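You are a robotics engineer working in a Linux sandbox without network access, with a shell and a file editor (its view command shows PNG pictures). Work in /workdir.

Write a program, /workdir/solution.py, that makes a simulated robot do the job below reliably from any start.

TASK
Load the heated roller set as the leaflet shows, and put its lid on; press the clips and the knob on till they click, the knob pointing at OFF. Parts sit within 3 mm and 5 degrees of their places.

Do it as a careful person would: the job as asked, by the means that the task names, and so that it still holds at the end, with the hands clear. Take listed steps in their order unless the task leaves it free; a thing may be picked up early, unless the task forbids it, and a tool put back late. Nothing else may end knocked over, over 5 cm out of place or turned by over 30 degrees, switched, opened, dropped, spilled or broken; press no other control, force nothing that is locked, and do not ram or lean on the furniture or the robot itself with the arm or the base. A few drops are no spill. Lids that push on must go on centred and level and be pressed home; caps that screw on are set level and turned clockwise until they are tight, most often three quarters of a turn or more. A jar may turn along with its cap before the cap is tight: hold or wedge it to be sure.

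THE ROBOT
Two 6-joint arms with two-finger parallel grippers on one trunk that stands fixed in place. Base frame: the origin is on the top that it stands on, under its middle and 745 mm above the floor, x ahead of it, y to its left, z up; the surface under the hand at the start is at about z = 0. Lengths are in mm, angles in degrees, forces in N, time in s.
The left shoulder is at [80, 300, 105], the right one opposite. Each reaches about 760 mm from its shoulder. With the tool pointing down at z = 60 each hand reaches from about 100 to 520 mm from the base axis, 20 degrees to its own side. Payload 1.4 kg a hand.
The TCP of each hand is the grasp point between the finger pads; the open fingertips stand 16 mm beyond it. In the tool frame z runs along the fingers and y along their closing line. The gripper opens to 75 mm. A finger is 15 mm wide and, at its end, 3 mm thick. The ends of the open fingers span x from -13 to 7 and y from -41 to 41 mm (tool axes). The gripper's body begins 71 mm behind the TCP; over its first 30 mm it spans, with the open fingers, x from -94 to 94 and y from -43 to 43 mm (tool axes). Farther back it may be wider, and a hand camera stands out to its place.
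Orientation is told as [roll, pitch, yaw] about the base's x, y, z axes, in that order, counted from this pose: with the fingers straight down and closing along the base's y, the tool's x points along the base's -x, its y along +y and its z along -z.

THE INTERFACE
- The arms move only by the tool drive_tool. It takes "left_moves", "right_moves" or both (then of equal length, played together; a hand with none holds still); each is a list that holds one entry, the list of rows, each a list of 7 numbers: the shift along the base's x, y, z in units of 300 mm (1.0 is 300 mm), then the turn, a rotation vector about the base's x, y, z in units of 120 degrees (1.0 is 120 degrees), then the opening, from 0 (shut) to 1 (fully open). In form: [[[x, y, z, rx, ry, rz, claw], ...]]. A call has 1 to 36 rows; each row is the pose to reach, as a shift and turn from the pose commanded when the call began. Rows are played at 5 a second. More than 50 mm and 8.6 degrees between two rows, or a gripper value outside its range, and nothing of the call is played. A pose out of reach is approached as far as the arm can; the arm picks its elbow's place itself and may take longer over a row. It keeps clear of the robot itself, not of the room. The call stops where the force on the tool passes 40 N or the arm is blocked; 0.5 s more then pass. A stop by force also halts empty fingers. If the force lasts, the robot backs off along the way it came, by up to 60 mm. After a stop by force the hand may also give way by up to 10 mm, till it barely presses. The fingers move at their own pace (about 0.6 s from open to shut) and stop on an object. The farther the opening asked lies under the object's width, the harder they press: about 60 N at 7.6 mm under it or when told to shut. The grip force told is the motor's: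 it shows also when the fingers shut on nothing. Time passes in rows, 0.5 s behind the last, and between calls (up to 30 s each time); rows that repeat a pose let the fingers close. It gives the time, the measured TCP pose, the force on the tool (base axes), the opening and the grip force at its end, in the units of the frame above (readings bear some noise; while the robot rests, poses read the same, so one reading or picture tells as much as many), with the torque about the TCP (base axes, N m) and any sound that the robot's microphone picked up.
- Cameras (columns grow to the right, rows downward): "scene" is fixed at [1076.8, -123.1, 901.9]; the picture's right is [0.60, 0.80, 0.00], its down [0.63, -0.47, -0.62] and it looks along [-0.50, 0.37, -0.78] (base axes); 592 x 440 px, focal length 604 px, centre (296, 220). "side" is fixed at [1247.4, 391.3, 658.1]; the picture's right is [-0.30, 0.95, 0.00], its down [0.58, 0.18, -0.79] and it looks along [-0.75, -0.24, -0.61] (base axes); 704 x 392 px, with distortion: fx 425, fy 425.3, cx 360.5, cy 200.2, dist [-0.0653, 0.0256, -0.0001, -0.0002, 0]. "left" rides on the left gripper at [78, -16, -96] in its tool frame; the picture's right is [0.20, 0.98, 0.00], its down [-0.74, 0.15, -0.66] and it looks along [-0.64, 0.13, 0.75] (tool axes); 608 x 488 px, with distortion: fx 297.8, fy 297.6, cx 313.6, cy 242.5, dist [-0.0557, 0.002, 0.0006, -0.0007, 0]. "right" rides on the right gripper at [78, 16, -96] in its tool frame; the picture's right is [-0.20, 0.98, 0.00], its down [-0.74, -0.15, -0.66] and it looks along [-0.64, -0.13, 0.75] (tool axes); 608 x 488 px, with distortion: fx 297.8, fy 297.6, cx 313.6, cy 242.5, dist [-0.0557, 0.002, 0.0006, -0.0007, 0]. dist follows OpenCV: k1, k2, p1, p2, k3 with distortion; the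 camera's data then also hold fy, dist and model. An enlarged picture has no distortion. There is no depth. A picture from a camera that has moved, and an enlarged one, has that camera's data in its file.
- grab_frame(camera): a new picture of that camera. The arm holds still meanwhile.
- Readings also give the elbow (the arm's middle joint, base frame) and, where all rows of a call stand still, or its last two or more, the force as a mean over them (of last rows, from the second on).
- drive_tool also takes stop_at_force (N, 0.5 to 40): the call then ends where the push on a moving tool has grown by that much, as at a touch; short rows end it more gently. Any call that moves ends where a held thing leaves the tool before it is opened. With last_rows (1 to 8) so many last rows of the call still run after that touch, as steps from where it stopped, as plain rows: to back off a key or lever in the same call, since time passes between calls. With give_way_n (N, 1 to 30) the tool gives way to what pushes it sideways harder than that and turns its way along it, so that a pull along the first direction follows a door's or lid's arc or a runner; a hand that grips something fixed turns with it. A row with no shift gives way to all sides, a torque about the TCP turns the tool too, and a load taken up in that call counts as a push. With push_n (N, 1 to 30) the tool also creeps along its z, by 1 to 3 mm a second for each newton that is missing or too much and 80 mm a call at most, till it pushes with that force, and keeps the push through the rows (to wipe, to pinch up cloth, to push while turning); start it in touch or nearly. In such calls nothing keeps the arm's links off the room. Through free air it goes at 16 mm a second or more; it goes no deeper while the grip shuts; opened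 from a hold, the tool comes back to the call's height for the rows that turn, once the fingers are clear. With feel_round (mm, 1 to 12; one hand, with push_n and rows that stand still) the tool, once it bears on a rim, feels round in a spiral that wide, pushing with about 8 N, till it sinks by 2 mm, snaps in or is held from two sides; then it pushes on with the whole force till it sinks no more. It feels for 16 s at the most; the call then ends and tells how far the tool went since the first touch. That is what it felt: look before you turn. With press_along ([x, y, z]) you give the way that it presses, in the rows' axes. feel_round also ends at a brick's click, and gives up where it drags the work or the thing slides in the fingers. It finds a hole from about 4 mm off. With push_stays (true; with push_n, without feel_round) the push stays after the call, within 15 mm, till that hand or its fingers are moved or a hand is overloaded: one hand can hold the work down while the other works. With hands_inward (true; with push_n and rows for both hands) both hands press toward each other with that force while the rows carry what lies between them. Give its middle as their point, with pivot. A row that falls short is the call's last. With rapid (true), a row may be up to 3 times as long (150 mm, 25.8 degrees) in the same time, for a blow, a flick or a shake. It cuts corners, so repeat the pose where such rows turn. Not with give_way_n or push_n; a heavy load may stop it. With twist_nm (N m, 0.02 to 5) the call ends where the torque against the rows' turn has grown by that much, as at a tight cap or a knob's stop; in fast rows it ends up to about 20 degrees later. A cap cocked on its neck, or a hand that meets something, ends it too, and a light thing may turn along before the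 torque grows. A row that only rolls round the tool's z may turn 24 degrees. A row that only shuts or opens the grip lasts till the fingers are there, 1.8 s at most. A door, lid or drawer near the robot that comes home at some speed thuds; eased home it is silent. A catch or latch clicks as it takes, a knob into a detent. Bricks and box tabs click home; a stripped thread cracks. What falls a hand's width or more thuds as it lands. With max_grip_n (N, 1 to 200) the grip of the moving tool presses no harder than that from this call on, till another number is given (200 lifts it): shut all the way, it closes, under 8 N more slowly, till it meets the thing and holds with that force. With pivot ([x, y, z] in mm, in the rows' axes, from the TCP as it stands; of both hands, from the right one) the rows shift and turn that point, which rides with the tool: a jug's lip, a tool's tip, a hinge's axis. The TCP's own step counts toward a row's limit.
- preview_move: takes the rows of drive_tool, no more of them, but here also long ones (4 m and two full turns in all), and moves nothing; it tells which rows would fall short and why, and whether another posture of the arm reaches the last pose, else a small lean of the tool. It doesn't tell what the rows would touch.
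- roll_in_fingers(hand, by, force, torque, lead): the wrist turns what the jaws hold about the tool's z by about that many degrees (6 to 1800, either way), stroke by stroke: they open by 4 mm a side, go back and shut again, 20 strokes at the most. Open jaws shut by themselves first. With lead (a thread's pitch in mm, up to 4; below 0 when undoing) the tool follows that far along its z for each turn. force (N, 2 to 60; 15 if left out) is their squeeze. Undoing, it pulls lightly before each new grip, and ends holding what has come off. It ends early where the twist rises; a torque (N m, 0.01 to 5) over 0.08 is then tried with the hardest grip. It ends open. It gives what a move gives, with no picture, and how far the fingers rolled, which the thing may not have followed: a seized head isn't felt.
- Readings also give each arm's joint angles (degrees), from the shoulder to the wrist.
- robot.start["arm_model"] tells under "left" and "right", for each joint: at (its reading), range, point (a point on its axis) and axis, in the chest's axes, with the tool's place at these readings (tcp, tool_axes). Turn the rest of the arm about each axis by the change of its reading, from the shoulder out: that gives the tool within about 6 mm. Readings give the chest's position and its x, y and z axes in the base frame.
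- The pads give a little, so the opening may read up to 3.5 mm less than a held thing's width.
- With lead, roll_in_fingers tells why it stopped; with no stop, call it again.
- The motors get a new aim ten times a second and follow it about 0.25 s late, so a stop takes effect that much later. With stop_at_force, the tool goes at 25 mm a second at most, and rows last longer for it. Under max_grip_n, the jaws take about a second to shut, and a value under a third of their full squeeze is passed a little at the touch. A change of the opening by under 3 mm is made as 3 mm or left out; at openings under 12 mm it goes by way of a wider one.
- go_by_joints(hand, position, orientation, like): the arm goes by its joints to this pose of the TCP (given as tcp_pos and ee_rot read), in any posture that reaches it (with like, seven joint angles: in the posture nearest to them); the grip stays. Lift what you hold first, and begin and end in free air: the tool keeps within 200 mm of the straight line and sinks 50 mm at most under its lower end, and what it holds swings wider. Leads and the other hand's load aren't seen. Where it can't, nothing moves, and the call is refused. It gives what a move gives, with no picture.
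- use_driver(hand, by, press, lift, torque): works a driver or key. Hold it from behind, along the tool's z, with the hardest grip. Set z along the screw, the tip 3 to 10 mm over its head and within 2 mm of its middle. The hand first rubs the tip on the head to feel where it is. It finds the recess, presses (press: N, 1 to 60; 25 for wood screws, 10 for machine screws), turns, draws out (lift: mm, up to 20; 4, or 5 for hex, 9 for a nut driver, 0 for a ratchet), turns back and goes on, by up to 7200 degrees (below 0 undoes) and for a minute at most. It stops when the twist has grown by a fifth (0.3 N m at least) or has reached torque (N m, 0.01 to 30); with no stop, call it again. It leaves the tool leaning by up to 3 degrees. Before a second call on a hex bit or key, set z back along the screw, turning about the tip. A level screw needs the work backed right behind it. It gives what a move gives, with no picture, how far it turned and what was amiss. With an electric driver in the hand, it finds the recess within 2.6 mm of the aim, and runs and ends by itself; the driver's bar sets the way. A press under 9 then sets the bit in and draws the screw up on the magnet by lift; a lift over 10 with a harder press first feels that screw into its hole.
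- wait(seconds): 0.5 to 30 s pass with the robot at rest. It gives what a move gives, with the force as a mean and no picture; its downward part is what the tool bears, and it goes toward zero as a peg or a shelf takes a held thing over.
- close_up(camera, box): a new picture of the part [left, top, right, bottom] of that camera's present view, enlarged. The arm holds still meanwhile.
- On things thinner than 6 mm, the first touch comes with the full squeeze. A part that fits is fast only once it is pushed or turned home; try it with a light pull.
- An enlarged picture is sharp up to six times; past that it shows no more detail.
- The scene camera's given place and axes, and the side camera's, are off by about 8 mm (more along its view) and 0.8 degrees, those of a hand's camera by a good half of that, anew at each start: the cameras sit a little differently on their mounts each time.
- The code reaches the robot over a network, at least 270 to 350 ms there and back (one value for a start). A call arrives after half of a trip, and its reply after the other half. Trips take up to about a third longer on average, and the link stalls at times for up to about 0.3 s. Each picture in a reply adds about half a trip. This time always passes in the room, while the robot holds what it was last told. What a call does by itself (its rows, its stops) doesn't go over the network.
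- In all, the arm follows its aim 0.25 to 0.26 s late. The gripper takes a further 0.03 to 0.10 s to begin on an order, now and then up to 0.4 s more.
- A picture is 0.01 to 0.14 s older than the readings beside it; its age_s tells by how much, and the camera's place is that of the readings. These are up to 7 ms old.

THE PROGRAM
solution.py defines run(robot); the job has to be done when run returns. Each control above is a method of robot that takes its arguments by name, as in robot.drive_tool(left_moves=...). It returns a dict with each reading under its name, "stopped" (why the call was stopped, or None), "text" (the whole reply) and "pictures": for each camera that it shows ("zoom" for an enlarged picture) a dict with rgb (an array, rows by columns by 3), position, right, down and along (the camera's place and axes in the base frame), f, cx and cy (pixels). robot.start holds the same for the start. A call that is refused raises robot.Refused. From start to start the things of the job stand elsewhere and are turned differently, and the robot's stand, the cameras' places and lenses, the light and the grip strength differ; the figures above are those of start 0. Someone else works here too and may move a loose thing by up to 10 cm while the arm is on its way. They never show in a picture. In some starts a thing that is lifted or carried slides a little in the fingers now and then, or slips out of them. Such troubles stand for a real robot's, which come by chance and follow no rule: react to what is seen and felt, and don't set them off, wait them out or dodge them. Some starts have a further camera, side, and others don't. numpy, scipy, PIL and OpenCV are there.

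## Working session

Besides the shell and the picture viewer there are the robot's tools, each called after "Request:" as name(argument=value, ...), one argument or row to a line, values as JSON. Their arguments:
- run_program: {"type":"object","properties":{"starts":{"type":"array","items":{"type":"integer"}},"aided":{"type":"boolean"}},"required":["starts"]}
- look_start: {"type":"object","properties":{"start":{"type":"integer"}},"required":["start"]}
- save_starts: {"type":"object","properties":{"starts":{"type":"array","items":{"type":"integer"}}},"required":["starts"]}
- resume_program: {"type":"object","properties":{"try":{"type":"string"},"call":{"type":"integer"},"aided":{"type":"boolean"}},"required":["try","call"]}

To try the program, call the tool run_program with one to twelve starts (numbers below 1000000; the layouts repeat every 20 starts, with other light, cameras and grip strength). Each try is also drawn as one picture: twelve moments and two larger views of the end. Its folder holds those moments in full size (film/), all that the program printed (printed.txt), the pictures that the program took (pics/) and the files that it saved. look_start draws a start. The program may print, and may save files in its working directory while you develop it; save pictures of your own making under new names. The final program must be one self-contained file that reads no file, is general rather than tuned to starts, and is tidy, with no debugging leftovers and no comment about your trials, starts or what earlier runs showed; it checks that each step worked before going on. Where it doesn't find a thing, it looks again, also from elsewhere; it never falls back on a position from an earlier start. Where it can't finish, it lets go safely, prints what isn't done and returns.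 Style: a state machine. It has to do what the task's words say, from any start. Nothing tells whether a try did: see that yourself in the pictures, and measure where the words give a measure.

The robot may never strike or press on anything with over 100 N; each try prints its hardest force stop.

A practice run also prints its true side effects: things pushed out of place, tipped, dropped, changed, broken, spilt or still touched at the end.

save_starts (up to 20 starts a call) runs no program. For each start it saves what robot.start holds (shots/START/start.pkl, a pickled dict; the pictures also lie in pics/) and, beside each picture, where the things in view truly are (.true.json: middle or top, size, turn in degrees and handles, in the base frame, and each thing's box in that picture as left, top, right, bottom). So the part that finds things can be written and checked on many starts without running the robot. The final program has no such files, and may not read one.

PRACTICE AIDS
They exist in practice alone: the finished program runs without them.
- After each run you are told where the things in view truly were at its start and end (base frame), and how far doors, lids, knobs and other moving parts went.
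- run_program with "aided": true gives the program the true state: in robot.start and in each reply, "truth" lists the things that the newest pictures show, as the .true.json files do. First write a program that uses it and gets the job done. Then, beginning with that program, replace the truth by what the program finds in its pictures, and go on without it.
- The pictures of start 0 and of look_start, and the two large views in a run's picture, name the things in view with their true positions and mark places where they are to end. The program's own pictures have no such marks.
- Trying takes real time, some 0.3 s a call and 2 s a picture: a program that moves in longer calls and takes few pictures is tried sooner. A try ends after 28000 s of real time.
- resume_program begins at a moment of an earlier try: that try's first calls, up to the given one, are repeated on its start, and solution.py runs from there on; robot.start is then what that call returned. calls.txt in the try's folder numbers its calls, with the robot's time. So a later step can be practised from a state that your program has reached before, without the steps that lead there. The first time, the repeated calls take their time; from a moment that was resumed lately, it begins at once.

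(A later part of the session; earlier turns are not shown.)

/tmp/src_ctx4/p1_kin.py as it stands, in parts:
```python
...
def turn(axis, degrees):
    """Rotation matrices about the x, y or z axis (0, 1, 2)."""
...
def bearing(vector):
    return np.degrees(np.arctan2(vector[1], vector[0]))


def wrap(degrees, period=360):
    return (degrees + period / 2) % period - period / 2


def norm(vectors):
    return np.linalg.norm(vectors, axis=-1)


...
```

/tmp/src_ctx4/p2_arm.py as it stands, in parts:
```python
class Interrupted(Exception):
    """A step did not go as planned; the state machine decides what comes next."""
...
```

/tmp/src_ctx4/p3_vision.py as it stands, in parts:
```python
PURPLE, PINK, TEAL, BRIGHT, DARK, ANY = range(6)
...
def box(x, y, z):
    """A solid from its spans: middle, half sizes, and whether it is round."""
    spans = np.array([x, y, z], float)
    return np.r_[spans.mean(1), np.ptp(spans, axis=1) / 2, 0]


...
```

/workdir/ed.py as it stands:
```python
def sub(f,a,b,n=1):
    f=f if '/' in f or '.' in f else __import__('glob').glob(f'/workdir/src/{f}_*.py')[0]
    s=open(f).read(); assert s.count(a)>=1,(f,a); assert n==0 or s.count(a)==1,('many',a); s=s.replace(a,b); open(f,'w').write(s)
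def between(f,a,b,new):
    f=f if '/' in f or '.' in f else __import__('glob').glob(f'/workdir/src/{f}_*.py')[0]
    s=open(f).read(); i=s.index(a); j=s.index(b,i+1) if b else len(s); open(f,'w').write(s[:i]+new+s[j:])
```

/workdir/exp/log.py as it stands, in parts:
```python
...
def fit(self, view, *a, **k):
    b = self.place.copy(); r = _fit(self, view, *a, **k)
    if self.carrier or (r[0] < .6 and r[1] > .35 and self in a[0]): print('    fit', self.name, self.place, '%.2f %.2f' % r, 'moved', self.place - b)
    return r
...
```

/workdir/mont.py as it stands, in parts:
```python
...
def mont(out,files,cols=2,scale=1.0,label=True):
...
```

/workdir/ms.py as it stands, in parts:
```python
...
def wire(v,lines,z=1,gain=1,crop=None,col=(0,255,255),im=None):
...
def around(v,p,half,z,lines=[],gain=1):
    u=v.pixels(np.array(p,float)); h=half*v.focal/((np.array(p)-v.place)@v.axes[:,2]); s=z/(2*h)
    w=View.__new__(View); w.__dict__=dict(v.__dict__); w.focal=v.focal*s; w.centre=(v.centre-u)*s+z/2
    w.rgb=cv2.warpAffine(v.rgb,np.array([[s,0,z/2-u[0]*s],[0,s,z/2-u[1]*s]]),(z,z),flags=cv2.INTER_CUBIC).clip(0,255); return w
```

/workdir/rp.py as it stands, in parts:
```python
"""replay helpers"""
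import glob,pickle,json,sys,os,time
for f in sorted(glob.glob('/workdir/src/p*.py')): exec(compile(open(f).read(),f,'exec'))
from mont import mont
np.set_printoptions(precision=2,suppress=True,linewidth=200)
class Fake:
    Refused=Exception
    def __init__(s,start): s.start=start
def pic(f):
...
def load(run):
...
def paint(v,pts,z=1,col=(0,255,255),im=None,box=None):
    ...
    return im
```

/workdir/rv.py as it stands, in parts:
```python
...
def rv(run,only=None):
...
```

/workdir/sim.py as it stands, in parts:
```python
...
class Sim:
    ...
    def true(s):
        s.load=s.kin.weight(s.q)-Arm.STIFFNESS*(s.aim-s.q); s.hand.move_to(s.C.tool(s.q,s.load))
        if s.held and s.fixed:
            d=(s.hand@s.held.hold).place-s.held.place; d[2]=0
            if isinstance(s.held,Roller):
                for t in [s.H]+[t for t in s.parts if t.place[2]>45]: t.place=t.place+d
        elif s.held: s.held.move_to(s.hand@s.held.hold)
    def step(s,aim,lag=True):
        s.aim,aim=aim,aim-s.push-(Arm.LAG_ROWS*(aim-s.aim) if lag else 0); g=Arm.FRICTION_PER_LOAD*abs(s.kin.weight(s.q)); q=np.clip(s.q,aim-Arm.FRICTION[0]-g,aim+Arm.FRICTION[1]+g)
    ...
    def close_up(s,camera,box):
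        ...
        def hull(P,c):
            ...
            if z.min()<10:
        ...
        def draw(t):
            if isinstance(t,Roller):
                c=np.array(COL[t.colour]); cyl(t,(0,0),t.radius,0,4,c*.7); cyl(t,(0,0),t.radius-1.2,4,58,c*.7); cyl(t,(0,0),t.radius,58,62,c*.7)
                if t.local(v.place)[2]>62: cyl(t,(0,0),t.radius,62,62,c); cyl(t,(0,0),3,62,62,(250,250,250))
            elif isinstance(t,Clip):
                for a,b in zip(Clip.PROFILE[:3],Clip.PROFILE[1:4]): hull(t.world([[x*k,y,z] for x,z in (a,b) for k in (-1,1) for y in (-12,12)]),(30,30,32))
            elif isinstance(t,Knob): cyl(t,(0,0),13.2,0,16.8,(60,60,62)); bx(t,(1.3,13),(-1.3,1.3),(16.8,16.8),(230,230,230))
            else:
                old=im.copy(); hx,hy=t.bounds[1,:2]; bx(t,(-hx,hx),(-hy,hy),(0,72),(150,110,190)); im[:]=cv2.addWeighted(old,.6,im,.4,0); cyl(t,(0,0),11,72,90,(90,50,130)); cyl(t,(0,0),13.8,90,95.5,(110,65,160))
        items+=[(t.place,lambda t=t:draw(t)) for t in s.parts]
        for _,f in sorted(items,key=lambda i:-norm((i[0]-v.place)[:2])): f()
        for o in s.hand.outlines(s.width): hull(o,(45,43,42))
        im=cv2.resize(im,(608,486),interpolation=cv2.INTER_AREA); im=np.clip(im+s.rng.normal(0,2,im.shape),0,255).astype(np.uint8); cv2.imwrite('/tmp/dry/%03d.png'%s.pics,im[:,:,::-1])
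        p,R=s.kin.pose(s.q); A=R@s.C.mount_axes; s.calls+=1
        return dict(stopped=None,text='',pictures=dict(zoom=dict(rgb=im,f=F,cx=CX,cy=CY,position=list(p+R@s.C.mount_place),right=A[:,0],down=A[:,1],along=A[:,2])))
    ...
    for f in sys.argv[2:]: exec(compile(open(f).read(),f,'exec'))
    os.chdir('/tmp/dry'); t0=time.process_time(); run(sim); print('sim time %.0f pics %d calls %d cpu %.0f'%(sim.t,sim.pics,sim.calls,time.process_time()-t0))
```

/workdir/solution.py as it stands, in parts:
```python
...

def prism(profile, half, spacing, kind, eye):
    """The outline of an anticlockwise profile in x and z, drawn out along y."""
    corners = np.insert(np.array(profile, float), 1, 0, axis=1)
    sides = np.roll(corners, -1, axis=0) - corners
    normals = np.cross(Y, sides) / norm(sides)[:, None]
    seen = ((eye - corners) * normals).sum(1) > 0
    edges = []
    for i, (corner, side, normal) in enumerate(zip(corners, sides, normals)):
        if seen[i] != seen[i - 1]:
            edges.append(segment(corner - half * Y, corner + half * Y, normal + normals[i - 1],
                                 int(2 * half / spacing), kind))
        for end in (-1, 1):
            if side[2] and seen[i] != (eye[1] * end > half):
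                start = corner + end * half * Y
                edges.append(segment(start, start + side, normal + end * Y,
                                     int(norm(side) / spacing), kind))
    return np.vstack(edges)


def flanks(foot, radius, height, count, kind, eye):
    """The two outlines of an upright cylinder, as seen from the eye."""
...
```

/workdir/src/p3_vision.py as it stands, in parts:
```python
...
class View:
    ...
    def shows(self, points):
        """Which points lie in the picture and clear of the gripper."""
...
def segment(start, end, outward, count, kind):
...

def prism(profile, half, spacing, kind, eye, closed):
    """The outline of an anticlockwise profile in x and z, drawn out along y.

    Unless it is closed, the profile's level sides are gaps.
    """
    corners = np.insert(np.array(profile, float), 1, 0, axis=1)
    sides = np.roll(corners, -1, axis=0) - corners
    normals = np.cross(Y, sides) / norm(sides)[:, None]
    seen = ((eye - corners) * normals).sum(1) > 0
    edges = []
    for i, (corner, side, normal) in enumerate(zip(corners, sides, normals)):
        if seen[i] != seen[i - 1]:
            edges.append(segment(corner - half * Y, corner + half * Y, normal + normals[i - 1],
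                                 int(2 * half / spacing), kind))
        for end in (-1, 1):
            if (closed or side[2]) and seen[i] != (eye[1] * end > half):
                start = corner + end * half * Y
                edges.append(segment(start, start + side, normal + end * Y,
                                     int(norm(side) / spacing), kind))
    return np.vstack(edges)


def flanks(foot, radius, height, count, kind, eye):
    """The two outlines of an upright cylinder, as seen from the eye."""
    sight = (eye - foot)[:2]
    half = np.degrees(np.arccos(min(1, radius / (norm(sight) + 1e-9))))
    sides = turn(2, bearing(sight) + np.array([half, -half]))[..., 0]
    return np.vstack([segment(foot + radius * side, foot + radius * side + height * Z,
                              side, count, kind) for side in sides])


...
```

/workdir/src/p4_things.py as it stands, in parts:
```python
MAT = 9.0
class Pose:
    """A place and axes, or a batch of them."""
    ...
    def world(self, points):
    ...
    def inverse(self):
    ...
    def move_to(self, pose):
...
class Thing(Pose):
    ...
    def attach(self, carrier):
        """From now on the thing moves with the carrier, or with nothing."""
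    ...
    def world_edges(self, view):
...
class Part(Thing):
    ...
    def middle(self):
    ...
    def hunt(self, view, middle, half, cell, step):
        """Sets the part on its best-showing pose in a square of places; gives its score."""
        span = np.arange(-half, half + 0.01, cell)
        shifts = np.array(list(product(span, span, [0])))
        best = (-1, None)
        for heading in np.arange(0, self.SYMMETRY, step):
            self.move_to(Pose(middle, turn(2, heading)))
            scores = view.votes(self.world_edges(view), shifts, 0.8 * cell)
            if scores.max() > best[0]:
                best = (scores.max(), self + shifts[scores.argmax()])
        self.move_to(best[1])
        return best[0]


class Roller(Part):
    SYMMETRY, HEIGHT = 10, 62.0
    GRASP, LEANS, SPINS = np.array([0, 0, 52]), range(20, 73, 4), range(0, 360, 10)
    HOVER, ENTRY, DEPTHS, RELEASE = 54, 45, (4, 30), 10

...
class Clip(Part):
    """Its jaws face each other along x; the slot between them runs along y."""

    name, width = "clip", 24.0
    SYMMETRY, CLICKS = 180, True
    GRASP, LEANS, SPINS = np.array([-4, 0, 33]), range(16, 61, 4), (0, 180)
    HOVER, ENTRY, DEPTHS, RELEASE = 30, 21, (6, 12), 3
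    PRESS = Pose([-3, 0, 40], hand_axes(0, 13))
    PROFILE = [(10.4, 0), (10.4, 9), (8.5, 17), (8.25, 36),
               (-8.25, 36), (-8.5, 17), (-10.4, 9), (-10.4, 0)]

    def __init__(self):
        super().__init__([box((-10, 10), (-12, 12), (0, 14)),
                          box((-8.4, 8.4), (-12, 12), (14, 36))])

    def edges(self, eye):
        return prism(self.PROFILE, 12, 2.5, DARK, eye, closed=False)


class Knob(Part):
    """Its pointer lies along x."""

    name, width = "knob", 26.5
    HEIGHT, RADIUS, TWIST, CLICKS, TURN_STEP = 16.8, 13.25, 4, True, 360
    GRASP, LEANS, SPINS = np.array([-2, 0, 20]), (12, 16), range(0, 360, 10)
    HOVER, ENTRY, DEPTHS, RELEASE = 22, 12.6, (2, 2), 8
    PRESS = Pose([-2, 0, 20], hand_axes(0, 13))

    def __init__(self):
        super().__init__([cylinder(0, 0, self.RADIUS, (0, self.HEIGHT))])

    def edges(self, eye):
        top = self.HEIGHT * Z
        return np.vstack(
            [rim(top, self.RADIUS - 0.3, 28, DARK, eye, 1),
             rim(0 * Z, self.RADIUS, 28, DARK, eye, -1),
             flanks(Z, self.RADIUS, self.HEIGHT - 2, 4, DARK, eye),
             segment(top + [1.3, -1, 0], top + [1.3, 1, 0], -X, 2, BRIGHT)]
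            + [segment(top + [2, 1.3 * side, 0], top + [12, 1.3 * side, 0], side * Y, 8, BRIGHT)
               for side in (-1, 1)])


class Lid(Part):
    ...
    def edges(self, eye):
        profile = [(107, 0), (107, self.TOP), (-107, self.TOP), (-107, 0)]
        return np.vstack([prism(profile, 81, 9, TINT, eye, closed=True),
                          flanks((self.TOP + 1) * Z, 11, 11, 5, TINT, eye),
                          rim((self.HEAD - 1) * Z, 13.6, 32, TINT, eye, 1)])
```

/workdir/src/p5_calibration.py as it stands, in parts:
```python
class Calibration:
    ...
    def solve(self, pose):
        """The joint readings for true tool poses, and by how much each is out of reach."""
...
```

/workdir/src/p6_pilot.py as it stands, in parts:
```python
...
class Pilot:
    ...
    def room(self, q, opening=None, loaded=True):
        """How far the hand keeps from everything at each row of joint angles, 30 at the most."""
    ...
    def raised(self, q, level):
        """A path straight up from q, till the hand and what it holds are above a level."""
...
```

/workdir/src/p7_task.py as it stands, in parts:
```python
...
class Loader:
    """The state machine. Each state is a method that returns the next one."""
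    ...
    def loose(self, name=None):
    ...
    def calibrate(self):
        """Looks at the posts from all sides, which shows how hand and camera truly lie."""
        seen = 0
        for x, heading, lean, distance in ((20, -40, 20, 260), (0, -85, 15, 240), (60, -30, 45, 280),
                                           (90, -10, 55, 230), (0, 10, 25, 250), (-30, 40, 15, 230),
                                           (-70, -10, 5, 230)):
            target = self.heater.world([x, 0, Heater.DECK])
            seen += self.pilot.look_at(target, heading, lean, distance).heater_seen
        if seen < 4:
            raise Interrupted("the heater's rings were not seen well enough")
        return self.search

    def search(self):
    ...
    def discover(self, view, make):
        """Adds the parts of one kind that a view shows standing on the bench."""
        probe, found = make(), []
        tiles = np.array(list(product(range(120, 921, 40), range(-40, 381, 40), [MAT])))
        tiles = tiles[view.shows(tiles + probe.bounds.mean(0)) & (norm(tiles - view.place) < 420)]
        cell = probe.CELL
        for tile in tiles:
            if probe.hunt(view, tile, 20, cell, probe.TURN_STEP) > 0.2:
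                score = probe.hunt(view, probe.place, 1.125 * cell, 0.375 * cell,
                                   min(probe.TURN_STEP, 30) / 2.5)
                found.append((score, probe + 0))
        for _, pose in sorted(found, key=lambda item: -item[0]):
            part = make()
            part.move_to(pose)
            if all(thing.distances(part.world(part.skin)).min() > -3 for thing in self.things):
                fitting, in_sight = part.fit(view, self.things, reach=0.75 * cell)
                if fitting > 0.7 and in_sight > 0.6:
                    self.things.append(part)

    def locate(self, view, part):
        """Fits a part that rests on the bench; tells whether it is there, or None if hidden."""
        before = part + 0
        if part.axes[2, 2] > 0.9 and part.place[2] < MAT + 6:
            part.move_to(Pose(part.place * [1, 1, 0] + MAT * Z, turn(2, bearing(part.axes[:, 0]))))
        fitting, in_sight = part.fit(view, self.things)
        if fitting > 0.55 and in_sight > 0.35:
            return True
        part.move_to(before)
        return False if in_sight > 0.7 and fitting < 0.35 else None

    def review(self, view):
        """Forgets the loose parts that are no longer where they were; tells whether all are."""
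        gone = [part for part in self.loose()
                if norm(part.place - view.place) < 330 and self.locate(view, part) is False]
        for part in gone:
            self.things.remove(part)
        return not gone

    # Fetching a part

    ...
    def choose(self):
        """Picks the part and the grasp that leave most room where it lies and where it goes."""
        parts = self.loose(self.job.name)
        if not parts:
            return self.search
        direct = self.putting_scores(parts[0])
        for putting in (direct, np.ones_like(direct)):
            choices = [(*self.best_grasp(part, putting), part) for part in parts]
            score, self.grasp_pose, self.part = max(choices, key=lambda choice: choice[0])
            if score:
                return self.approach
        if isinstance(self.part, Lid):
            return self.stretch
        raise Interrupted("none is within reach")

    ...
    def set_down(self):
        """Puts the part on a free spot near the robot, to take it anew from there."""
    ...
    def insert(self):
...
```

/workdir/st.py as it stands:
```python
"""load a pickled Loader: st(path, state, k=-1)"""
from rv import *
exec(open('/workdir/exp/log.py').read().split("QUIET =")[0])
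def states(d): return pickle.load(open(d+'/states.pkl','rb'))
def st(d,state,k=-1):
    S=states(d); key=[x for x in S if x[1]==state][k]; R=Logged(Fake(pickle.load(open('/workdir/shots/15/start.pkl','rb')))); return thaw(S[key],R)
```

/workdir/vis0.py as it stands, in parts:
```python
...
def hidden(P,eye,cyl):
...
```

```bash
cd /workdir && python3 - <<'E'
from st import *
for k in (0,-1):
    L=st('/tmp/dry','choose',k); print([(t.name,t.place,round(bearing(t.axes[:,0]))) for t in L.loose() if not isinstance(t,Roller)])
V=rv('016_start19',range(0,450))
ims=[]
for k,v in V.items():
    cs=[t for t in v.things if isinstance(t,Clip) and t.place[2]<20 and v.shows(t.middle[None])[0] and norm(t.place-v.place)<260]
    for t in cs[-1:]:
        w=around(v,t.middle,32,200); im=wire(w,[],1,1.8); cv2.putText(im,'%d d%d'%(k,norm(t.place-v.place)),(2,12),0,.45,(0,0,255),1); ims.append(im)
print(len(ims)); mont('v/a.png',ims[:6]+ims[-18:],6)
E
```

```text
[('clip', array([489.6, 286.3,   9.8]), -5), ('clip', array([550.2, 286.7,  10. ]), 5), ('clip', array([670.7, 285.7,   9.6]), 122), ('knob', array([424.4, 286.6,  10.3]), -41), ('clip', array([609.9, 286.5,  10. ]), 173), ('lid', array([824.8, 180.7,   9.4]), 90)]
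[('clip', array([669.9, 286.1,   9.2]), 121), ('knob', array([424.7, 286.4,   9.9]), -41), ('lid', array([824.8, 180.7,   9.4]), 90)]
21
```

View /workdir/v/a.png

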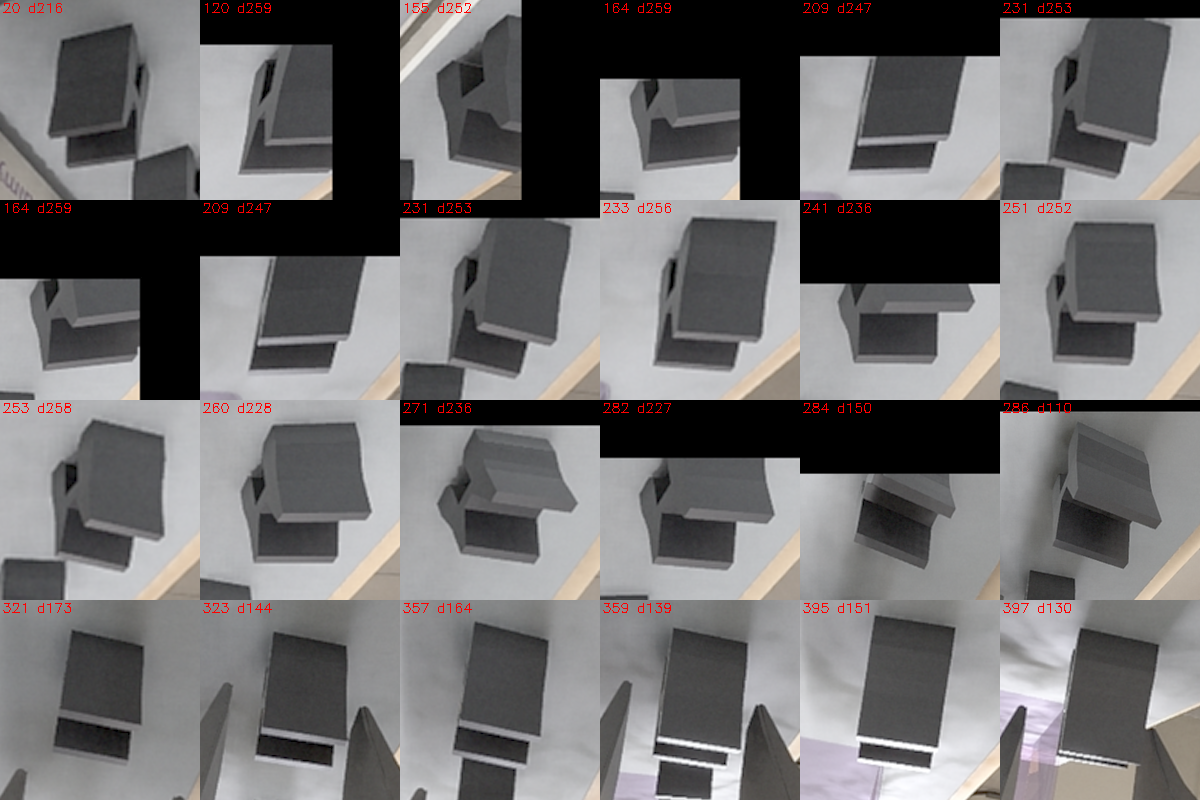

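```bash
cd /workdir && python3 - <<'E'
from ed import *
between('p3','def prism(','def flanks(','''def prism(profile, half, spacing, kind, eye):
    """Where an anticlockwise profile in x and z, drawn out along y, turns away from the eye."""
    corners = np.insert(np.array(profile, float), 1, 0, axis=1)
    sides = np.roll(corners, -1, axis=0) - corners
    normals = np.cross(Y, sides) / norm(sides)[:, None]
    seen = ((eye - corners) * normals).sum(1) > 0
    edges = []
    for i, (corner, side, normal) in enumerate(zip(corners, sides, normals)):
        if seen[i] != seen[i - 1]:
            edges.append(segment(corner - half * Y, corner + half * Y, normal + normals[i - 1],
                                 int(2 * half / spacing), kind))
        for end in (-1, 1):
            if norm(side) > spacing and seen[i] != (eye[1] * end > half):
                start = corner + end * half * Y
                edges.append(segment(start, start + side, normal + end * Y,
                                     int(norm(side) / spacing), kind))
    return np.vstack(edges)


''')
between('p4','    PROFILE = [(10.4, 0)','class Knob','''    JAW = [(3.2, 17.5), (3.2, 4), (5, 0), (10.4, 0), (10.4, 9), (8.5, 17), (8.25, 36), (6, 36),
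           (2, 22.4)]
    PROFILE = np.vstack([JAW, np.flip(JAW, 0) * [-1, 1]])
    SECTION = cv2.fillPoly(np.zeros((400, 400), np.uint8), [np.int32(4 * PROFILE + [200, 128])], 1)

    def __init__(self):
        super().__init__([box((-10, 10), (-12, 12), (0, 14)),
                          box((-8.4, 8.4), (-12, 12), (14, 36))])

    def edges(self, eye):
        """The edges beside which the eye sees past the clip."""
        edges = prism(self.PROFILE, 12, 2.2, DARK, eye)
        across = np.cross(edges[:, :3] - eye, edges[:, 3:6])
        across *= (np.sign((across * edges[:, 6:9]).sum(1)) / (norm(across) + 1e-9))[:, None]
        sights = edges[:, :3] + 1.5 * across - eye
        shares = 1 + np.arange(-40, 41, 1.5) / norm(sights)[:, None]
        x, y, z = np.moveaxis(eye + shares[..., None] * sights[:, None], -1, 0)
        inside = self.SECTION[tuple(np.int32(np.clip([4 * z + 128, 4 * x + 200], 0, 399)))]
        return edges[~(inside * (abs(y) < 12)).any(1)]


''')
sub('p4',"TINT, eye, closed=True)","TINT, eye)")
between('p7','    def locate(self','    def review','''    def locate(self, view, part):
        """Fits a loose part; tells whether it is there, or None if it is hidden."""
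        before, standing = part + 0, part.axes[2, 2] > 0.9 and part.place[2] < MAT + 6
        if standing:
            part.move_to(Pose(part.place * [1, 1, 0] + MAT * Z, turn(2, bearing(part.axes[:, 0]))))
        foot = part.place
        fitting, in_sight = part.fit(view, self.things)
        if standing and fitting < 0.85 and in_sight > 0.6:
            first = part + 0
            part.refine(view, foot)
            rival = part.fit(view, self.things)
            if rival[0] > max(fitting + 0.1, 0.75) and rival[1] > 0.6:
                return True
            part.move_to(first)
        if fitting > 0.55 and in_sight > 0.35:
            return True
        part.move_to(before)
        return False if in_sight > 0.7 and fitting < 0.35 else None

''')
sub('p7','''        cell = probe.CELL
        for tile in tiles:
            if probe.hunt(view, tile, 20, cell, probe.TURN_STEP) > 0.2:
                score = probe.hunt(view, probe.place, 1.125 * cell, 0.375 * cell,
                                   min(probe.TURN_STEP, 30) / 2.5)
                found.append((score, probe + 0))
''','''        for tile in tiles:
            if probe.hunt(view, tile, 20, probe.CELL, probe.TURN_STEP) > 0.2:
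                found.append((probe.refine(view, probe.place), probe + 0))
''')
sub('p7',"reach=0.75 * cell","reach=0.75 * part.CELL")
sub('p4','''        self.move_to(best[1])
        return best[0]
''','''        self.move_to(best[1])
        return best[0]

    def refine(self, view, middle):
        """Hunts more finely, close to a place."""
        cell = 0.375 * self.CELL
        return self.hunt(view, middle, 3 * cell, cell, min(self.TURN_STEP, 30) / 2.5)
''')
sub('p7','''        raise Interrupted("none is within reach")''','''        self.things.remove(self.part)
        raise Interrupted("none is within reach")''')
sub('sim.py',"""                for a,b in zip(Clip.PROFILE[:3],Clip.PROFILE[1:4]): hull(t.world([[x*k,y,z] for x,z in (a,b) for k in (-1,1) for y in (-12,12)]),(30,30,32))""",
"""                for k in (-1,1):
                    for pc in ([(5,0),(10.4,0),(10.4,9),(8.5,17),(3.2,17),(3.2,4)],[(8.5,17),(8.25,36),(6,36),(2,22.4),(2,17.5)],[(-2,17.5),(2,17.5),(2,22.4),(-2,22.4)]): hull(t.world([[x*k,y,z] for x,z in pc for y in (-12,12)]),(30,30,32))""")
E
cat > t_clip.py <<'E'
from st import *
V=rv('016_start19',range(0,450)); ims=[]
for k,v in V.items():
    for t in [t for t in v.things if isinstance(t,Clip) and t.place[2]<20 and v.shows(t.middle[None])[0] and norm(t.place-v.place)<300]:
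        true=t+0; f,s=t.fit(v,v.things)
        if s<.6: continue
        a=bearing(t.axes[:,0]); t.refine(v,true.place*[1,1,0]+MAT*Z); f2,s2=t.fit(v,v.things); b=bearing(t.axes[:,0])
        print(k,round(norm(t.place-v.place)),'x%.0f'%t.place[0],'%.2f %.2f head %.0f | %.2f %.2f head %.0f'%(f,s,wrap(a,180),f2,s2,wrap(b,180)),'<<<'*(abs(wrap(a-b,180))>12))
        w=around(v,t.middle,32,200); ims.append(paint(w,t.world_edges(v)[:,:3],1,im=wire(w,[],1,1.8)))
mont('v/a.png',ims[:12]+ims[-12:],6)
E
python3 t_clip.py | tail -70
```

```text
Traceback (most recent call last):
  File "/workdir/t_clip.py", line 8, in <module>
    print(k,round(norm(t.place-v.place)),'x%.0f'%t.place[0],'%.2f %.2f head %.0f | %.2f %.2f head %.0f'%(f,s,wrap(a,180),f2,s2,wrap(b,180)),'<<<'*(abs(wrap(a-b,180))>12))
                                                                                                                                            ~~~~~^^~~~~~~~~~~~~~~~~~~~~~~
TypeError: can't multiply sequence by non-int of type 'numpy.bool'
```

View /workdir/v/a.png

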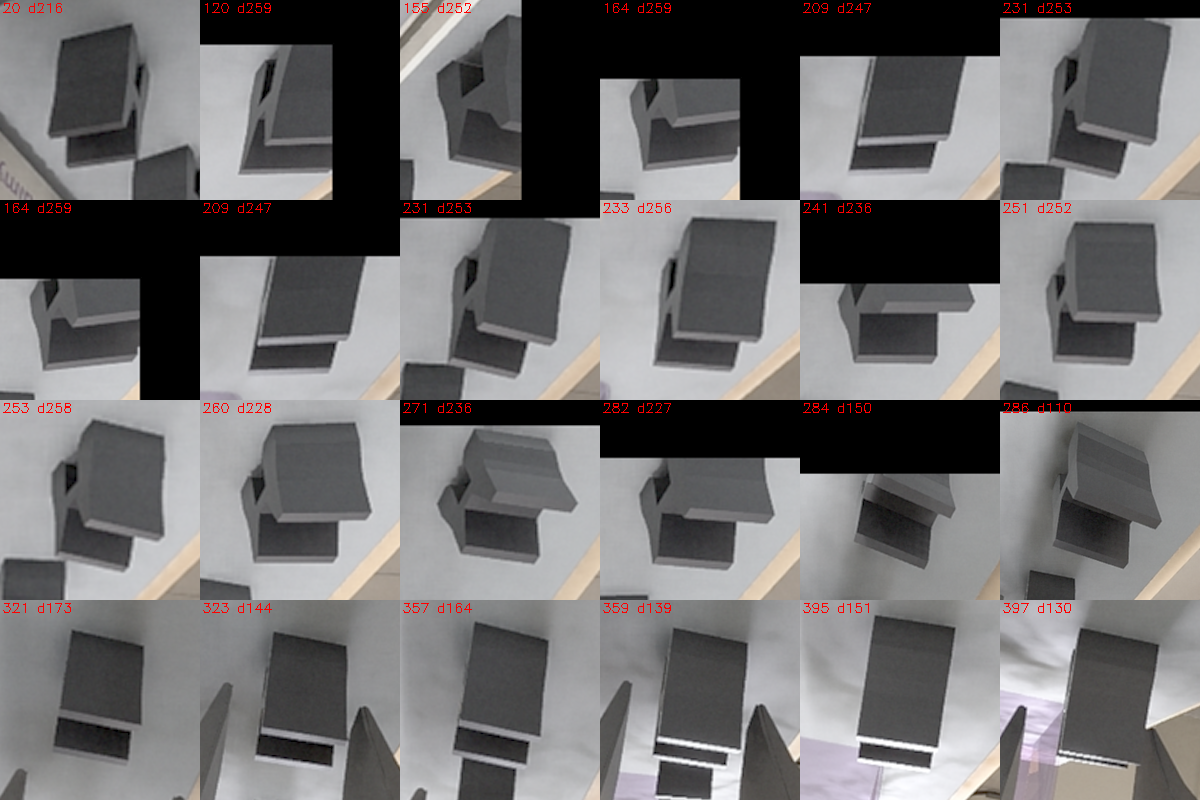

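```bash
cd /workdir && sed -i "s/'<<<'\*(abs/'<<<'*int(abs/" t_clip.py && python3 t_clip.py | awk '{printf "%s;  ", $0; if (NR%2==0) print ""}' | tail -40
```

```text
20 186 x545 0.92 1.23 head 2 | 0.92 1.23 head 2 ;  20 257 x667 0.98 1.07 head 5 | 0.98 1.07 head 5 ;  
20 216 x606 0.92 1.08 head -8 | 0.92 1.07 head -8 ;  71 282 x485 1.00 0.80 head -7 | 1.00 0.82 head -8 ;  
133 267 x666 1.00 1.08 head 4 | 1.00 1.08 head 4 ;  143 273 x605 0.96 1.17 head -8 | 0.96 1.17 head -8 ;  
145 272 x666 0.97 1.00 head 5 | 0.95 1.00 head 5 ;  155 290 x666 0.98 1.10 head 5 | 0.98 1.10 head 5 ;  
155 251 x604 0.95 0.62 head -8 | 0.76 0.57 head 79 <<<;  159 281 x487 0.98 0.77 head -5 | 0.98 0.77 head -4 ;  
164 296 x606 0.97 1.10 head -8 | 0.97 1.10 head -8 ;  166 265 x605 0.95 0.68 head -8 | 0.95 0.68 head -8 ;  
177 275 x605 0.97 1.17 head -8 | 0.97 1.17 head -8 ;  185 295 x545 0.97 1.15 head 3 | 0.97 1.15 head 3 ;  
185 267 x485 1.00 0.60 head -4 | 1.00 0.60 head -4 ;  187 275 x545 0.97 1.15 head 3 | 0.97 1.15 head 3 ;  
198 273 x545 0.97 0.97 head 3 | 0.97 0.97 head 3 ;  209 241 x660 0.90 0.83 head 4 | 0.62 0.88 head 18 <<<;  
222 261 x667 1.00 1.08 head 4 | 0.98 1.08 head 4 ;  231 297 x668 1.00 0.97 head 4 | 1.00 0.97 head 4 ;  
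231 252 x605 0.96 0.87 head -8 | 0.98 0.87 head -8 ;  233 257 x666 0.98 1.07 head 5 | 0.98 1.07 head 5 ;  
241 238 x545 1.00 0.65 head 3 | 1.00 0.65 head 3 ;  241 267 x605 0.90 1.17 head -8 | 0.91 1.17 head -8 ;  
243 292 x488 1.00 0.80 head -5 | 0.98 0.80 head -4 ;  245 275 x487 0.97 0.65 head -5 | 0.95 0.65 head -4 ;  
251 253 x545 0.97 1.13 head 3 | 0.97 1.15 head 3 ;  251 290 x606 1.00 1.08 head -8 | 0.98 1.08 head -8 ;  
253 225 x545 1.00 0.67 head 3 | 1.00 0.67 head 3 ;  253 301 x667 1.00 1.00 head 4 | 1.00 1.00 head 4 ;  
253 258 x605 0.94 1.10 head -8 | 0.94 1.10 head -8 ;  260 228 x545 0.97 1.17 head 3 | 0.99 1.17 head 3 ;  
260 265 x606 0.98 1.08 head -8 | 0.98 1.08 head -8 ;  269 289 x546 0.93 1.13 head 3 | 0.93 1.13 head 3 ;  
269 259 x485 0.95 1.27 head -4 | 0.95 1.27 head -4 ;  271 263 x546 0.91 1.17 head 2 | 0.91 1.17 head 2 ;  
271 300 x607 1.00 1.07 head -8 | 1.00 1.07 head -8 ;  271 235 x485 0.91 1.17 head -4 | 0.90 1.17 head -4 ;  
282 263 x547 0.98 1.05 head 3 | 0.98 1.05 head 3 ;  282 226 x485 0.96 0.83 head -4 | 0.96 0.83 head -4 ;  
284 178 x547 0.82 1.28 head 3 | 0.99 1.28 head 3 ;  284 215 x606 0.89 0.62 head -9 | 0.68 1.15 head 9 <<<;  
284 151 x486 0.83 0.87 head -3 | 0.83 0.87 head -3 ;  286 144 x547 0.95 0.97 head 6 | 0.91 0.97 head 8 ;  
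286 240 x665 0.95 0.63 head 5 | 0.97 0.62 head 4 ;  286 112 x486 0.64 1.23 head -8 | 0.61 1.28 head -11 ;  
321 264 x607 0.82 0.92 head -6 | 0.80 0.92 head -6 ;  321 176 x487 0.86 1.27 head -4 | 0.99 1.28 head -4 ;  
323 239 x604 0.93 0.67 head -8 | 0.89 0.88 head 5 <<<;  323 145 x488 0.96 1.18 head -4 | 0.93 1.18 head -5 ;  
357 210 x665 0.82 1.03 head 4 | 0.85 1.02 head 4 ;  357 166 x606 0.94 1.12 head -7 | 0.94 1.12 head -7 ;  
359 192 x667 0.88 0.68 head 5 | 0.86 0.70 head 4 ;  359 140 x607 0.85 0.98 head -9 | 0.80 1.02 head -8 ;  
395 150 x666 0.86 1.18 head -1 | 0.86 1.18 head -1 ;  397 129 x666 0.82 1.08 head 5 | 0.85 1.08 head 5 ;  
```

View /workdir/v/a.png

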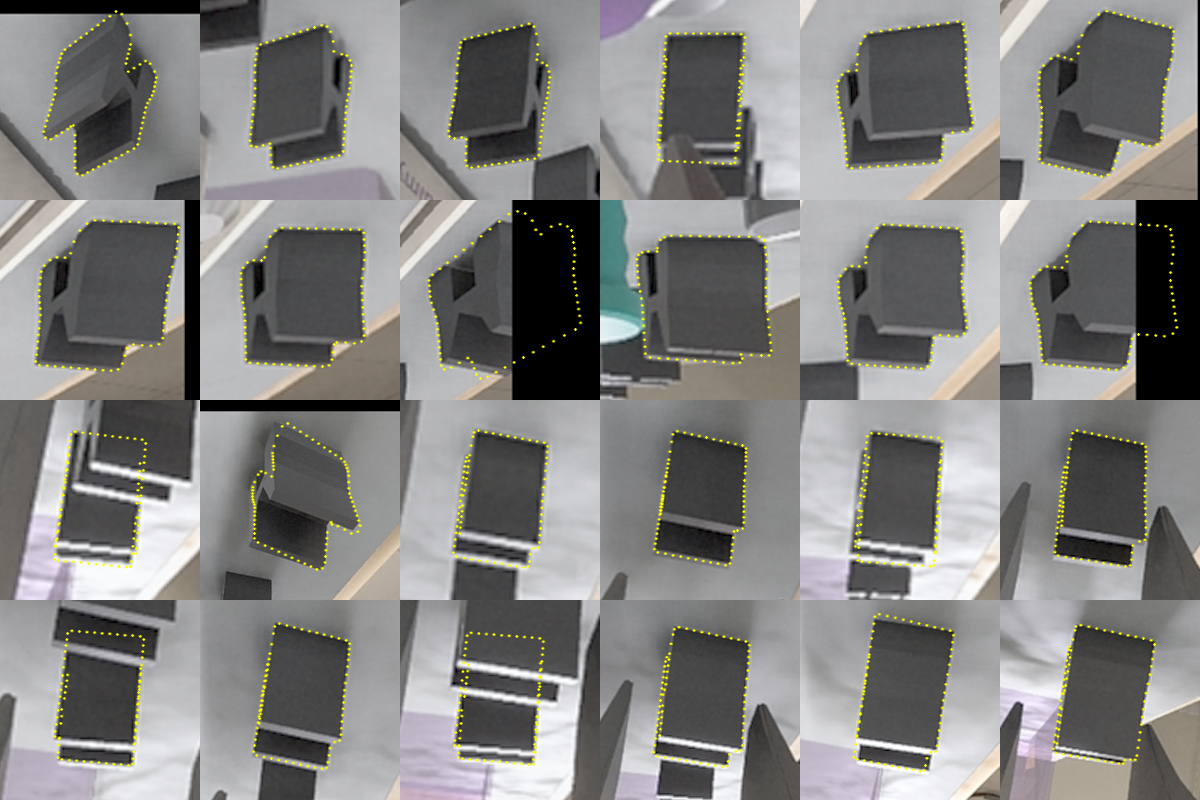

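```bash
cd /workdir && python3 sim.py 15 exp/log.py > /tmp/o.txt; grep -n "touch\|: " /tmp/o.txt | head -20;  sed -n '/SIM grasp clip \[120/,$p' /tmp/o.txt | cut -c1-170 | head -120
```

```text
298:   SIM touch clip [432.   70.   51.2] -1.2 call 244
446:   SIM touch heater [550. 142.   0.] -1.5 call 382
447:   SIM touch heater [550. 142.   0.] -2.8 call 382
449:   SIM touch heater [550. 142.   0.] -2.1 call 384
450:   SIM touch heater [550. 142.   0.] -4.0 call 384
451:   SIM touch heater [550. 142.   0.] -12.6 call 384
452:   SIM touch heater [550. 142.   0.] -24.0 call 384
456:   SIM touch heater [550. 142.   0.] -23.4 call 386
457:   SIM touch heater [550. 142.   0.] -21.7 call 387
460:lid: there is no clear way
462:   SIM touch heater [550. 142.   0.] -13.4 call 388
465:lid: there is no clear way
469:lid: there is no clear way
473:lid: there is no clear way
477:lid: there is no clear way
481:lid: there is no clear way
485:lid: there is no clear way
   SIM grasp clip [120. 145.   9.] side -0.0 lean 40 heading 5
[322 578s] carry
  look #324  seen 48.0 0.98 1.9 at [385.9 171.9 129.3] lean 40 heading 0
    fit clip [389.6 171.6  95.1] 1.00 0.73 moved [ 0.3 -0.3 -0.3]
    fit clip [388.2 171.4  95.5] 1.00 0.72 moved [-1.2 -0.5  0.1]
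[325 583s] align
  look #327  seen 48.0 1.0 0.1 at [427.  171.5 115.4] lean 41 heading -1
    fit clip [431.  171.1  81.4] 1.00 0.73 moved [-0.4 -0.   0.1]
    fit clip [429.7 171.   81.7] 1.00 0.73 moved [-1.7 -0.2  0.4]
[329 589s] insert
inserted [ 0.6 -0.4  6.4] 6.0
[331 593s] release
   SIM released clip off [ 1.6 -0.3  6.3] tilt 1.6 yaw -0.5 t 593
[333 596s] press
  look #335 due seen 71.0 1.0 1.1 at [426.3 171.5 113.9] lean 13 heading -0
    fit clip [431.  171.3  52.3] 1.00 1.07 moved [-0.6  0.2  1.1]
seated clip 1.0 1.07 [-0.6  0.2  1.1] [ 0.7 -1.2  0.7]
   SIM grasp clip [-118.    30.    51.2] side -0.2 lean 13 heading 1
pushed 12 [-0.6  0.1  0.7] [-0.1  0.6 -0.7] False
SOUND 341 snap
pushed 22 [-0.6  0.1  0.7] [-0.1  0.6 -0.7] True
[342 611s] release
   SIM released clip off [0. 0. 0.] tilt 0.0 yaw 0.0 t 611
[344 614s] verify
  look #345 due seen 73.0 1.0 0.4 at [429.3 170.8 119.8] lean 13 heading -0
    fit clip [430.5 171.1  52.9] 1.00 1.18 moved [-1.   0.1  1.7]
seated clip 1.0 1.18 [-1.   0.1  1.7] [ 0.5 -1.1  0.5]
[345 614s] choose
[345 614s] approach
  look #347 due seen 72.0 1.0 0.7 at [427.8 287.9  69.2] lean 16 heading -109
  look #349   16.0 0.0 0.0 at [424.8 288.9  30.1] lean 16 heading -108
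[349 624s] grasp
   SIM grasp knob [-125.  145.    9.] side 1.1 lean 16 heading -108
[351 628s] carry
  look #353 due seen 87.0 1.0 1.7 at [428.7 221.6 111.3] lean 16 heading -70
    fit knob [429.4 219.1  90.2] 1.00 0.57 moved [ 0.1 -0.8 -0.6]
    fit knob [429.5 218.9  90.1] 1.00 0.57 moved [ 0.2 -1.  -0.7]
[354 631s] align
  look #356 due seen 82.0 1.0 0.3 at [432.6 215.1  94.7] lean 16 heading -69
    fit knob [433.3 212.7  73.6] 1.00 0.61 moved [ 0.1 -0.1 -0.1]
    fit knob [433.3 212.7  73.5] 1.00 0.61 moved [ 0.1 -0.1 -0.1]
[358 637s] insert
inserted [1.  0.2 2.2] 2.0
pushed 12 [-0.6  0.1  0.7] [0.4 0.3 0.5] False
SOUND 362 snap
pushed 22 [-0.6  0.1  0.7] [0.  0.4 0.2] True
[363 647s] release
   SIM released knob off [-0.2  0.4  1.2] tilt 0.9 yaw -0.7 t 647
[365 650s] verify
  look #366 due seen 72.0 1.0 0.4 at [431.3 215.5  99.3] lean 15 heading -71
    fit knob [432.  213.3  51.5] 1.00 0.70 moved [ 0.1 -0.2  0.1]
seated knob 1.0 0.7 [ 0.1 -0.2  0.1] [-0.6 -0.5  0.8]
[367 650s] choose
[367 650s] stretch
stretch 42 82 0 1 3 -13.78998768933273 [ 8.7 75.7 25.1 -2.7 89.  -0.6]
[367 650s] move_heater
  look #369 due seen 100.0 1.0 0.4 at [510.1 141.6 134. ] lean 26 heading 0
   SIM grasp medium roller [-40.    0.   51.2] side 0.3 lean 26 heading 0
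   SIM released medium roller off [-0.  0.  0.] tilt 0.0 yaw 0.0 t 676
  look #382 due seen 63.0 0.65 6.0 at [502.7 147.6 157. ] lean 23 heading -25
[382 682s] choose
[382 682s] stretch
stretch 0 82 0 1 3 -9.242164956200583 [ 8.8 75.6 25.3 -2.7 89.  -0.7]
[382 682s] approach
   SIM touch heater [550. 142.   0.] -1.5 call 382
   SIM touch heater [550. 142.   0.] -2.8 call 382
  look #384   0.0 0.0 0.0 at [796.7 187.  167. ] lean 82 heading -9
   SIM touch heater [550. 142.   0.] -2.1 call 384
   SIM touch heater [550. 142.   0.] -4.0 call 384
   SIM touch heater [550. 142.   0.] -12.6 call 384
   SIM touch heater [550. 142.   0.] -24.0 call 384
  look #386   0.0 0.0 0.0 at [808.2 183.1 103.4] lean 82 heading -10
[386 691s] grasp
   SIM grasp lid [275.  40.   9.] side 0.8 lean 81 heading -10
   SIM touch heater [550. 142.   0.] -23.4 call 386
   SIM touch heater [550. 142.   0.] -21.7 call 387
[388 695s] carry
[388 695s] set_down
lid: there is no clear way
[388 695s] recover
   SIM touch heater [550. 142.   0.] -13.4 call 388
[389 698s] carry
[389 698s] set_down
lid: there is no clear way
[389 698s] recover
[390 700s] carry
[390 700s] set_down
lid: there is no clear way
[390 700s] recover
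[391 702s] carry
[391 702s] set_down
lid: there is no clear way
[391 702s] recover
[392 704s] carry
[392 704s] set_down
lid: there is no clear way
[392 704s] recover
[393 706s] carry
[393 706s] set_down
lid: there is no clear way
[393 706s] recover
[394 708s] carry
[394 708s] set_down
lid: there is no clear way
sim time 708 pics 121 calls 394 cpu 48
```

```bash
cd /workdir && python3 - <<'E'
from ed import *
sub('sim.py',"if t.place[2]>45]: t.place=t.place+d\n","if t.place[2]>45]: t.place=t.place+d\n                s.C.x[33:35]+=d[:2]\n")
sub('sim.py',"    os.chdir('/tmp/dry');","""    if os.environ.get('SKIP'):
        n=int(os.environ['SKIP']); _init=Loader.__init__
        def init(self,robot):
            _init(self,robot); self.done=self.jobs[:n]; del self.jobs[:n]
            for j in self.done:
                p=j.make(); p.move_to(j.seat); p.attach(self.heater); self.things.append(p)
                t=[t for t in sim.parts if t.name==j.name and t.place[2]<20][0]; t.move_to(sim.H@j.seat)
        Loader.__init__=init
    os.chdir('/tmp/dry');""")
E
SKIP=17 python3 sim.py 15 exp/log.py > /tmp/o.txt; sed -n '/search/,$p' /tmp/o.txt | cut -c1-170 | head -40
python3 - <<'E'
from st import *
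L=st('/tmp/dry','set_down',0); P=L.pilot
def lower(rest):
    pose=rest@L.part.hold.inverse(); q=P.calibration.solve(pose+20*Z)[0]; print(rest.place,bearing(rest.axes[:,0]),q)
    for level in (0,65,95,135,175):
        up,down=P.raised(L.arm.q,level),P.raised(q,level)[::-1]
        across=np.linspace(up[-1],down[0],20)
        print(level,P.room(up),P.room(down),P.room(across))
L.lower=lower; t=time.time(); L.set_down(); print(time.time()-t)
E
```

```text
Traceback (most recent call last):
  File "<stdin>", line 2, in <module>
  File "/workdir/st.py", line 6, in st
    S=states(d); key=[x for x in S if x[1]==state][k]; R=Logged(Fake(pickle.load(open('/workdir/shots/15/start.pkl','rb')))); return thaw(S[key],R)
                     ~~~~~~~~~~~~~~~~~~~~~~~~~~~~~^^^
IndexError: list index out of range
```

```bash
cd /workdir && cut -c1-170 /tmp/o.txt | head -30
```

```text
[0 0s] find_heater
lid: the heater is not to be seen
[10 16s] recover
[12 19s] find_heater
lid: the heater is not to be seen
[22 35s] recover
[24 39s] find_heater
lid: the heater is not to be seen
[34 55s] recover
[36 58s] find_heater
lid: the heater is not to be seen
[46 75s] recover
[48 78s] find_heater
lid: the heater is not to be seen
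[58 94s] recover
[60 98s] find_heater
lid: the heater is not to be seen
[70 114s] recover
[72 118s] find_heater
lid: the heater is not to be seen
sim time 134 pics 35 calls 82 cpu 7
```

```bash
cd /workdir && python3 - <<'E'
from ed import *
sub('sim.py',"""_init=Loader.__init__
        def init(self,robot):
            _init(self,robot); self.done=self.jobs[:n]; del self.jobs[:n]
            for j in self.done:
                p=j.make(); p.move_to(j.seat); p.attach(self.heater); self.things.append(p)""","""_init=Loader.calibrate
        def init(self):
            _init(self); done=self.jobs[:n]; del self.jobs[:n]
            for j in done:
                p=j.make(); p.move_to(self.heater@j.seat); p.attach(self.heater); self.things.append(p)""")
sub('sim.py',"        Loader.__init__=init","            return self.search\n        Loader.calibrate=init")
E
SKIP=17 python3 sim.py 15 exp/log.py > /tmp/o.txt; sed -n '/search/,$p' /tmp/o.txt | cut -c1-170 | head -40
python3 - <<'E'
from st import *
L=st('/tmp/dry','set_down',0); P=L.pilot
def lower(rest):
    pose=rest@L.part.hold.inverse(); q=P.calibration.solve(pose+20*Z)[0]; print(rest.place,bearing(rest.axes[:,0]),q)
    for level in (0,65,95,135,175):
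        up,down=P.raised(L.arm.q,level),P.raised(q,level)[::-1]
        across=np.linspace(up[-1],down[0],20)
        print(level,P.room(up),P.room(down),P.room(across))
L.lower=lower; t=time.time(); L.set_down(); print(time.time()-t)
E
```

```text
[16 27s] search
  look #18 due seen 102.0 0.92 0.2 at [456.8 289.7 143.9] lean 10 heading -56
  look #20 due seen 106.0 1.0 1.6 at [577.5 305.9 130.4] lean 30 heading -40
  look #22  seen 23.0 1.0 0.2 at [611.4 191.1 167.8] lean 38 heading -9
[22 38s] choose
[22 38s] stretch
stretch 42 82 0 1 3 -13.789724869369216 [ 8.8 76.4 23.5 -1.8 88.9 -0.7]
[22 38s] move_heater
  look #24 due seen 100.0 1.0 0.9 at [510.6 141.2 135.4] lean 26 heading 0
   SIM grasp medium roller [-40.    0.   51.2] side -0.4 lean 26 heading 0
   SIM released medium roller off [0. 0. 0.] tilt 0.0 yaw 0.0 t 58
  look #35 due seen 87.0 1.0 0.1 at [504.2 148.2 156.7] lean 23 heading -25
[35 64s] choose
[35 64s] stretch
stretch 0 82 0 1 3 -9.271699195169399 [ 8.8 76.5 23.5 -1.8 89.  -0.7]
[35 64s] approach
  look #37   0.0 0.0 0.0 at [797.2 186.1 166. ] lean 82 heading -9
  look #39   0.0 0.0 0.0 at [809.3 182.9 106.1] lean 82 heading -9
[39 73s] grasp
   SIM grasp lid [315.  39.   9.] side 0.7 lean 82 heading -9
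[41 77s] carry
[41 77s] set_down
lid: there is no clear way
[41 77s] recover
[42 80s] carry
[42 80s] set_down
lid: there is no clear way
[42 80s] recover
[43 82s] carry
[43 82s] set_down
lid: there is no clear way
[43 82s] recover
[44 84s] carry
[44 84s] set_down
lid: there is no clear way
[44 84s] recover
[45 86s] carry
[45 86s] set_down
lid: there is no clear way
[45 86s] recover
[200.  20.   9.] 40.0 [ 67.8 -46.1 167.8 -22.5  97.7   1.1]
0 [8.3 8.3 8.3 8.3 8.3 8.3 8.3 8.3] [6.2 6.2 6.2 6.2 6.2 6.2 6.2 6.2] [   8.3    7.   -26.1  -25.   -64.1 -109.  -150.1 -164.6 -175.1 -178.6 -197.8 -205.  -197.8 -177.5 -108.7  -71.2  -47.   -44.6  -18.2    6.2]
65 [ 8.3  9.5 11.8 12.3 13.8 15.9 17.3 19.4] [6.2 6.2 6.2 6.2 6.2 6.2 6.2 6.2] [  19.4    3.7   -4.9  -19.2  -62.8 -107.6 -142.1 -173.9 -177.1 -173.6 -172.4 -171.1 -172.1 -141.6  -96.5  -64.2  -41.9   -6.8  -16.7    6.2]
95 [ 8.3 11.7 13.7 17.  21.4 22.3 19.9 18.7] [6.2 6.2 6.2 6.2 6.2 6.2 6.2 6.2] [  18.7   10.5   28.   -14.   -62.  -100.3 -140.8 -177.4 -173.1 -177.8 -173.2 -163.2 -163.2 -127.1  -89.3  -60.4  -39.3   -3.7   13.7    6.2]
135 [ 8.3 12.6 18.1 22.4 18.8 20.8 23.4 26.4] [18.4 16.   6.2  6.2  6.2  6.2  6.2  6.2] [  26.4   30.    30.   -10.9  -58.3  -97.5 -138.5 -166.7 -162.3 -156.9 -155.4 -157.6 -153.9 -119.   -83.1  -57.2  -37.3   -1.2   15.4   18.4]
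175 [ 8.3 14.9 23.2 18.7 22.  26.3 30.  30. ] [18.4 18.4 18.4  7.2  6.2  6.2  6.2  6.2] [  30.    30.    30.    -7.7  -50.4  -94.9 -128.3 -135.6 -126.8 -121.5 -118.9 -120.4 -125.5 -112.7  -79.8  -55.1  -35.9    0.1   15.8   18.4]
1.3056046962738037
```

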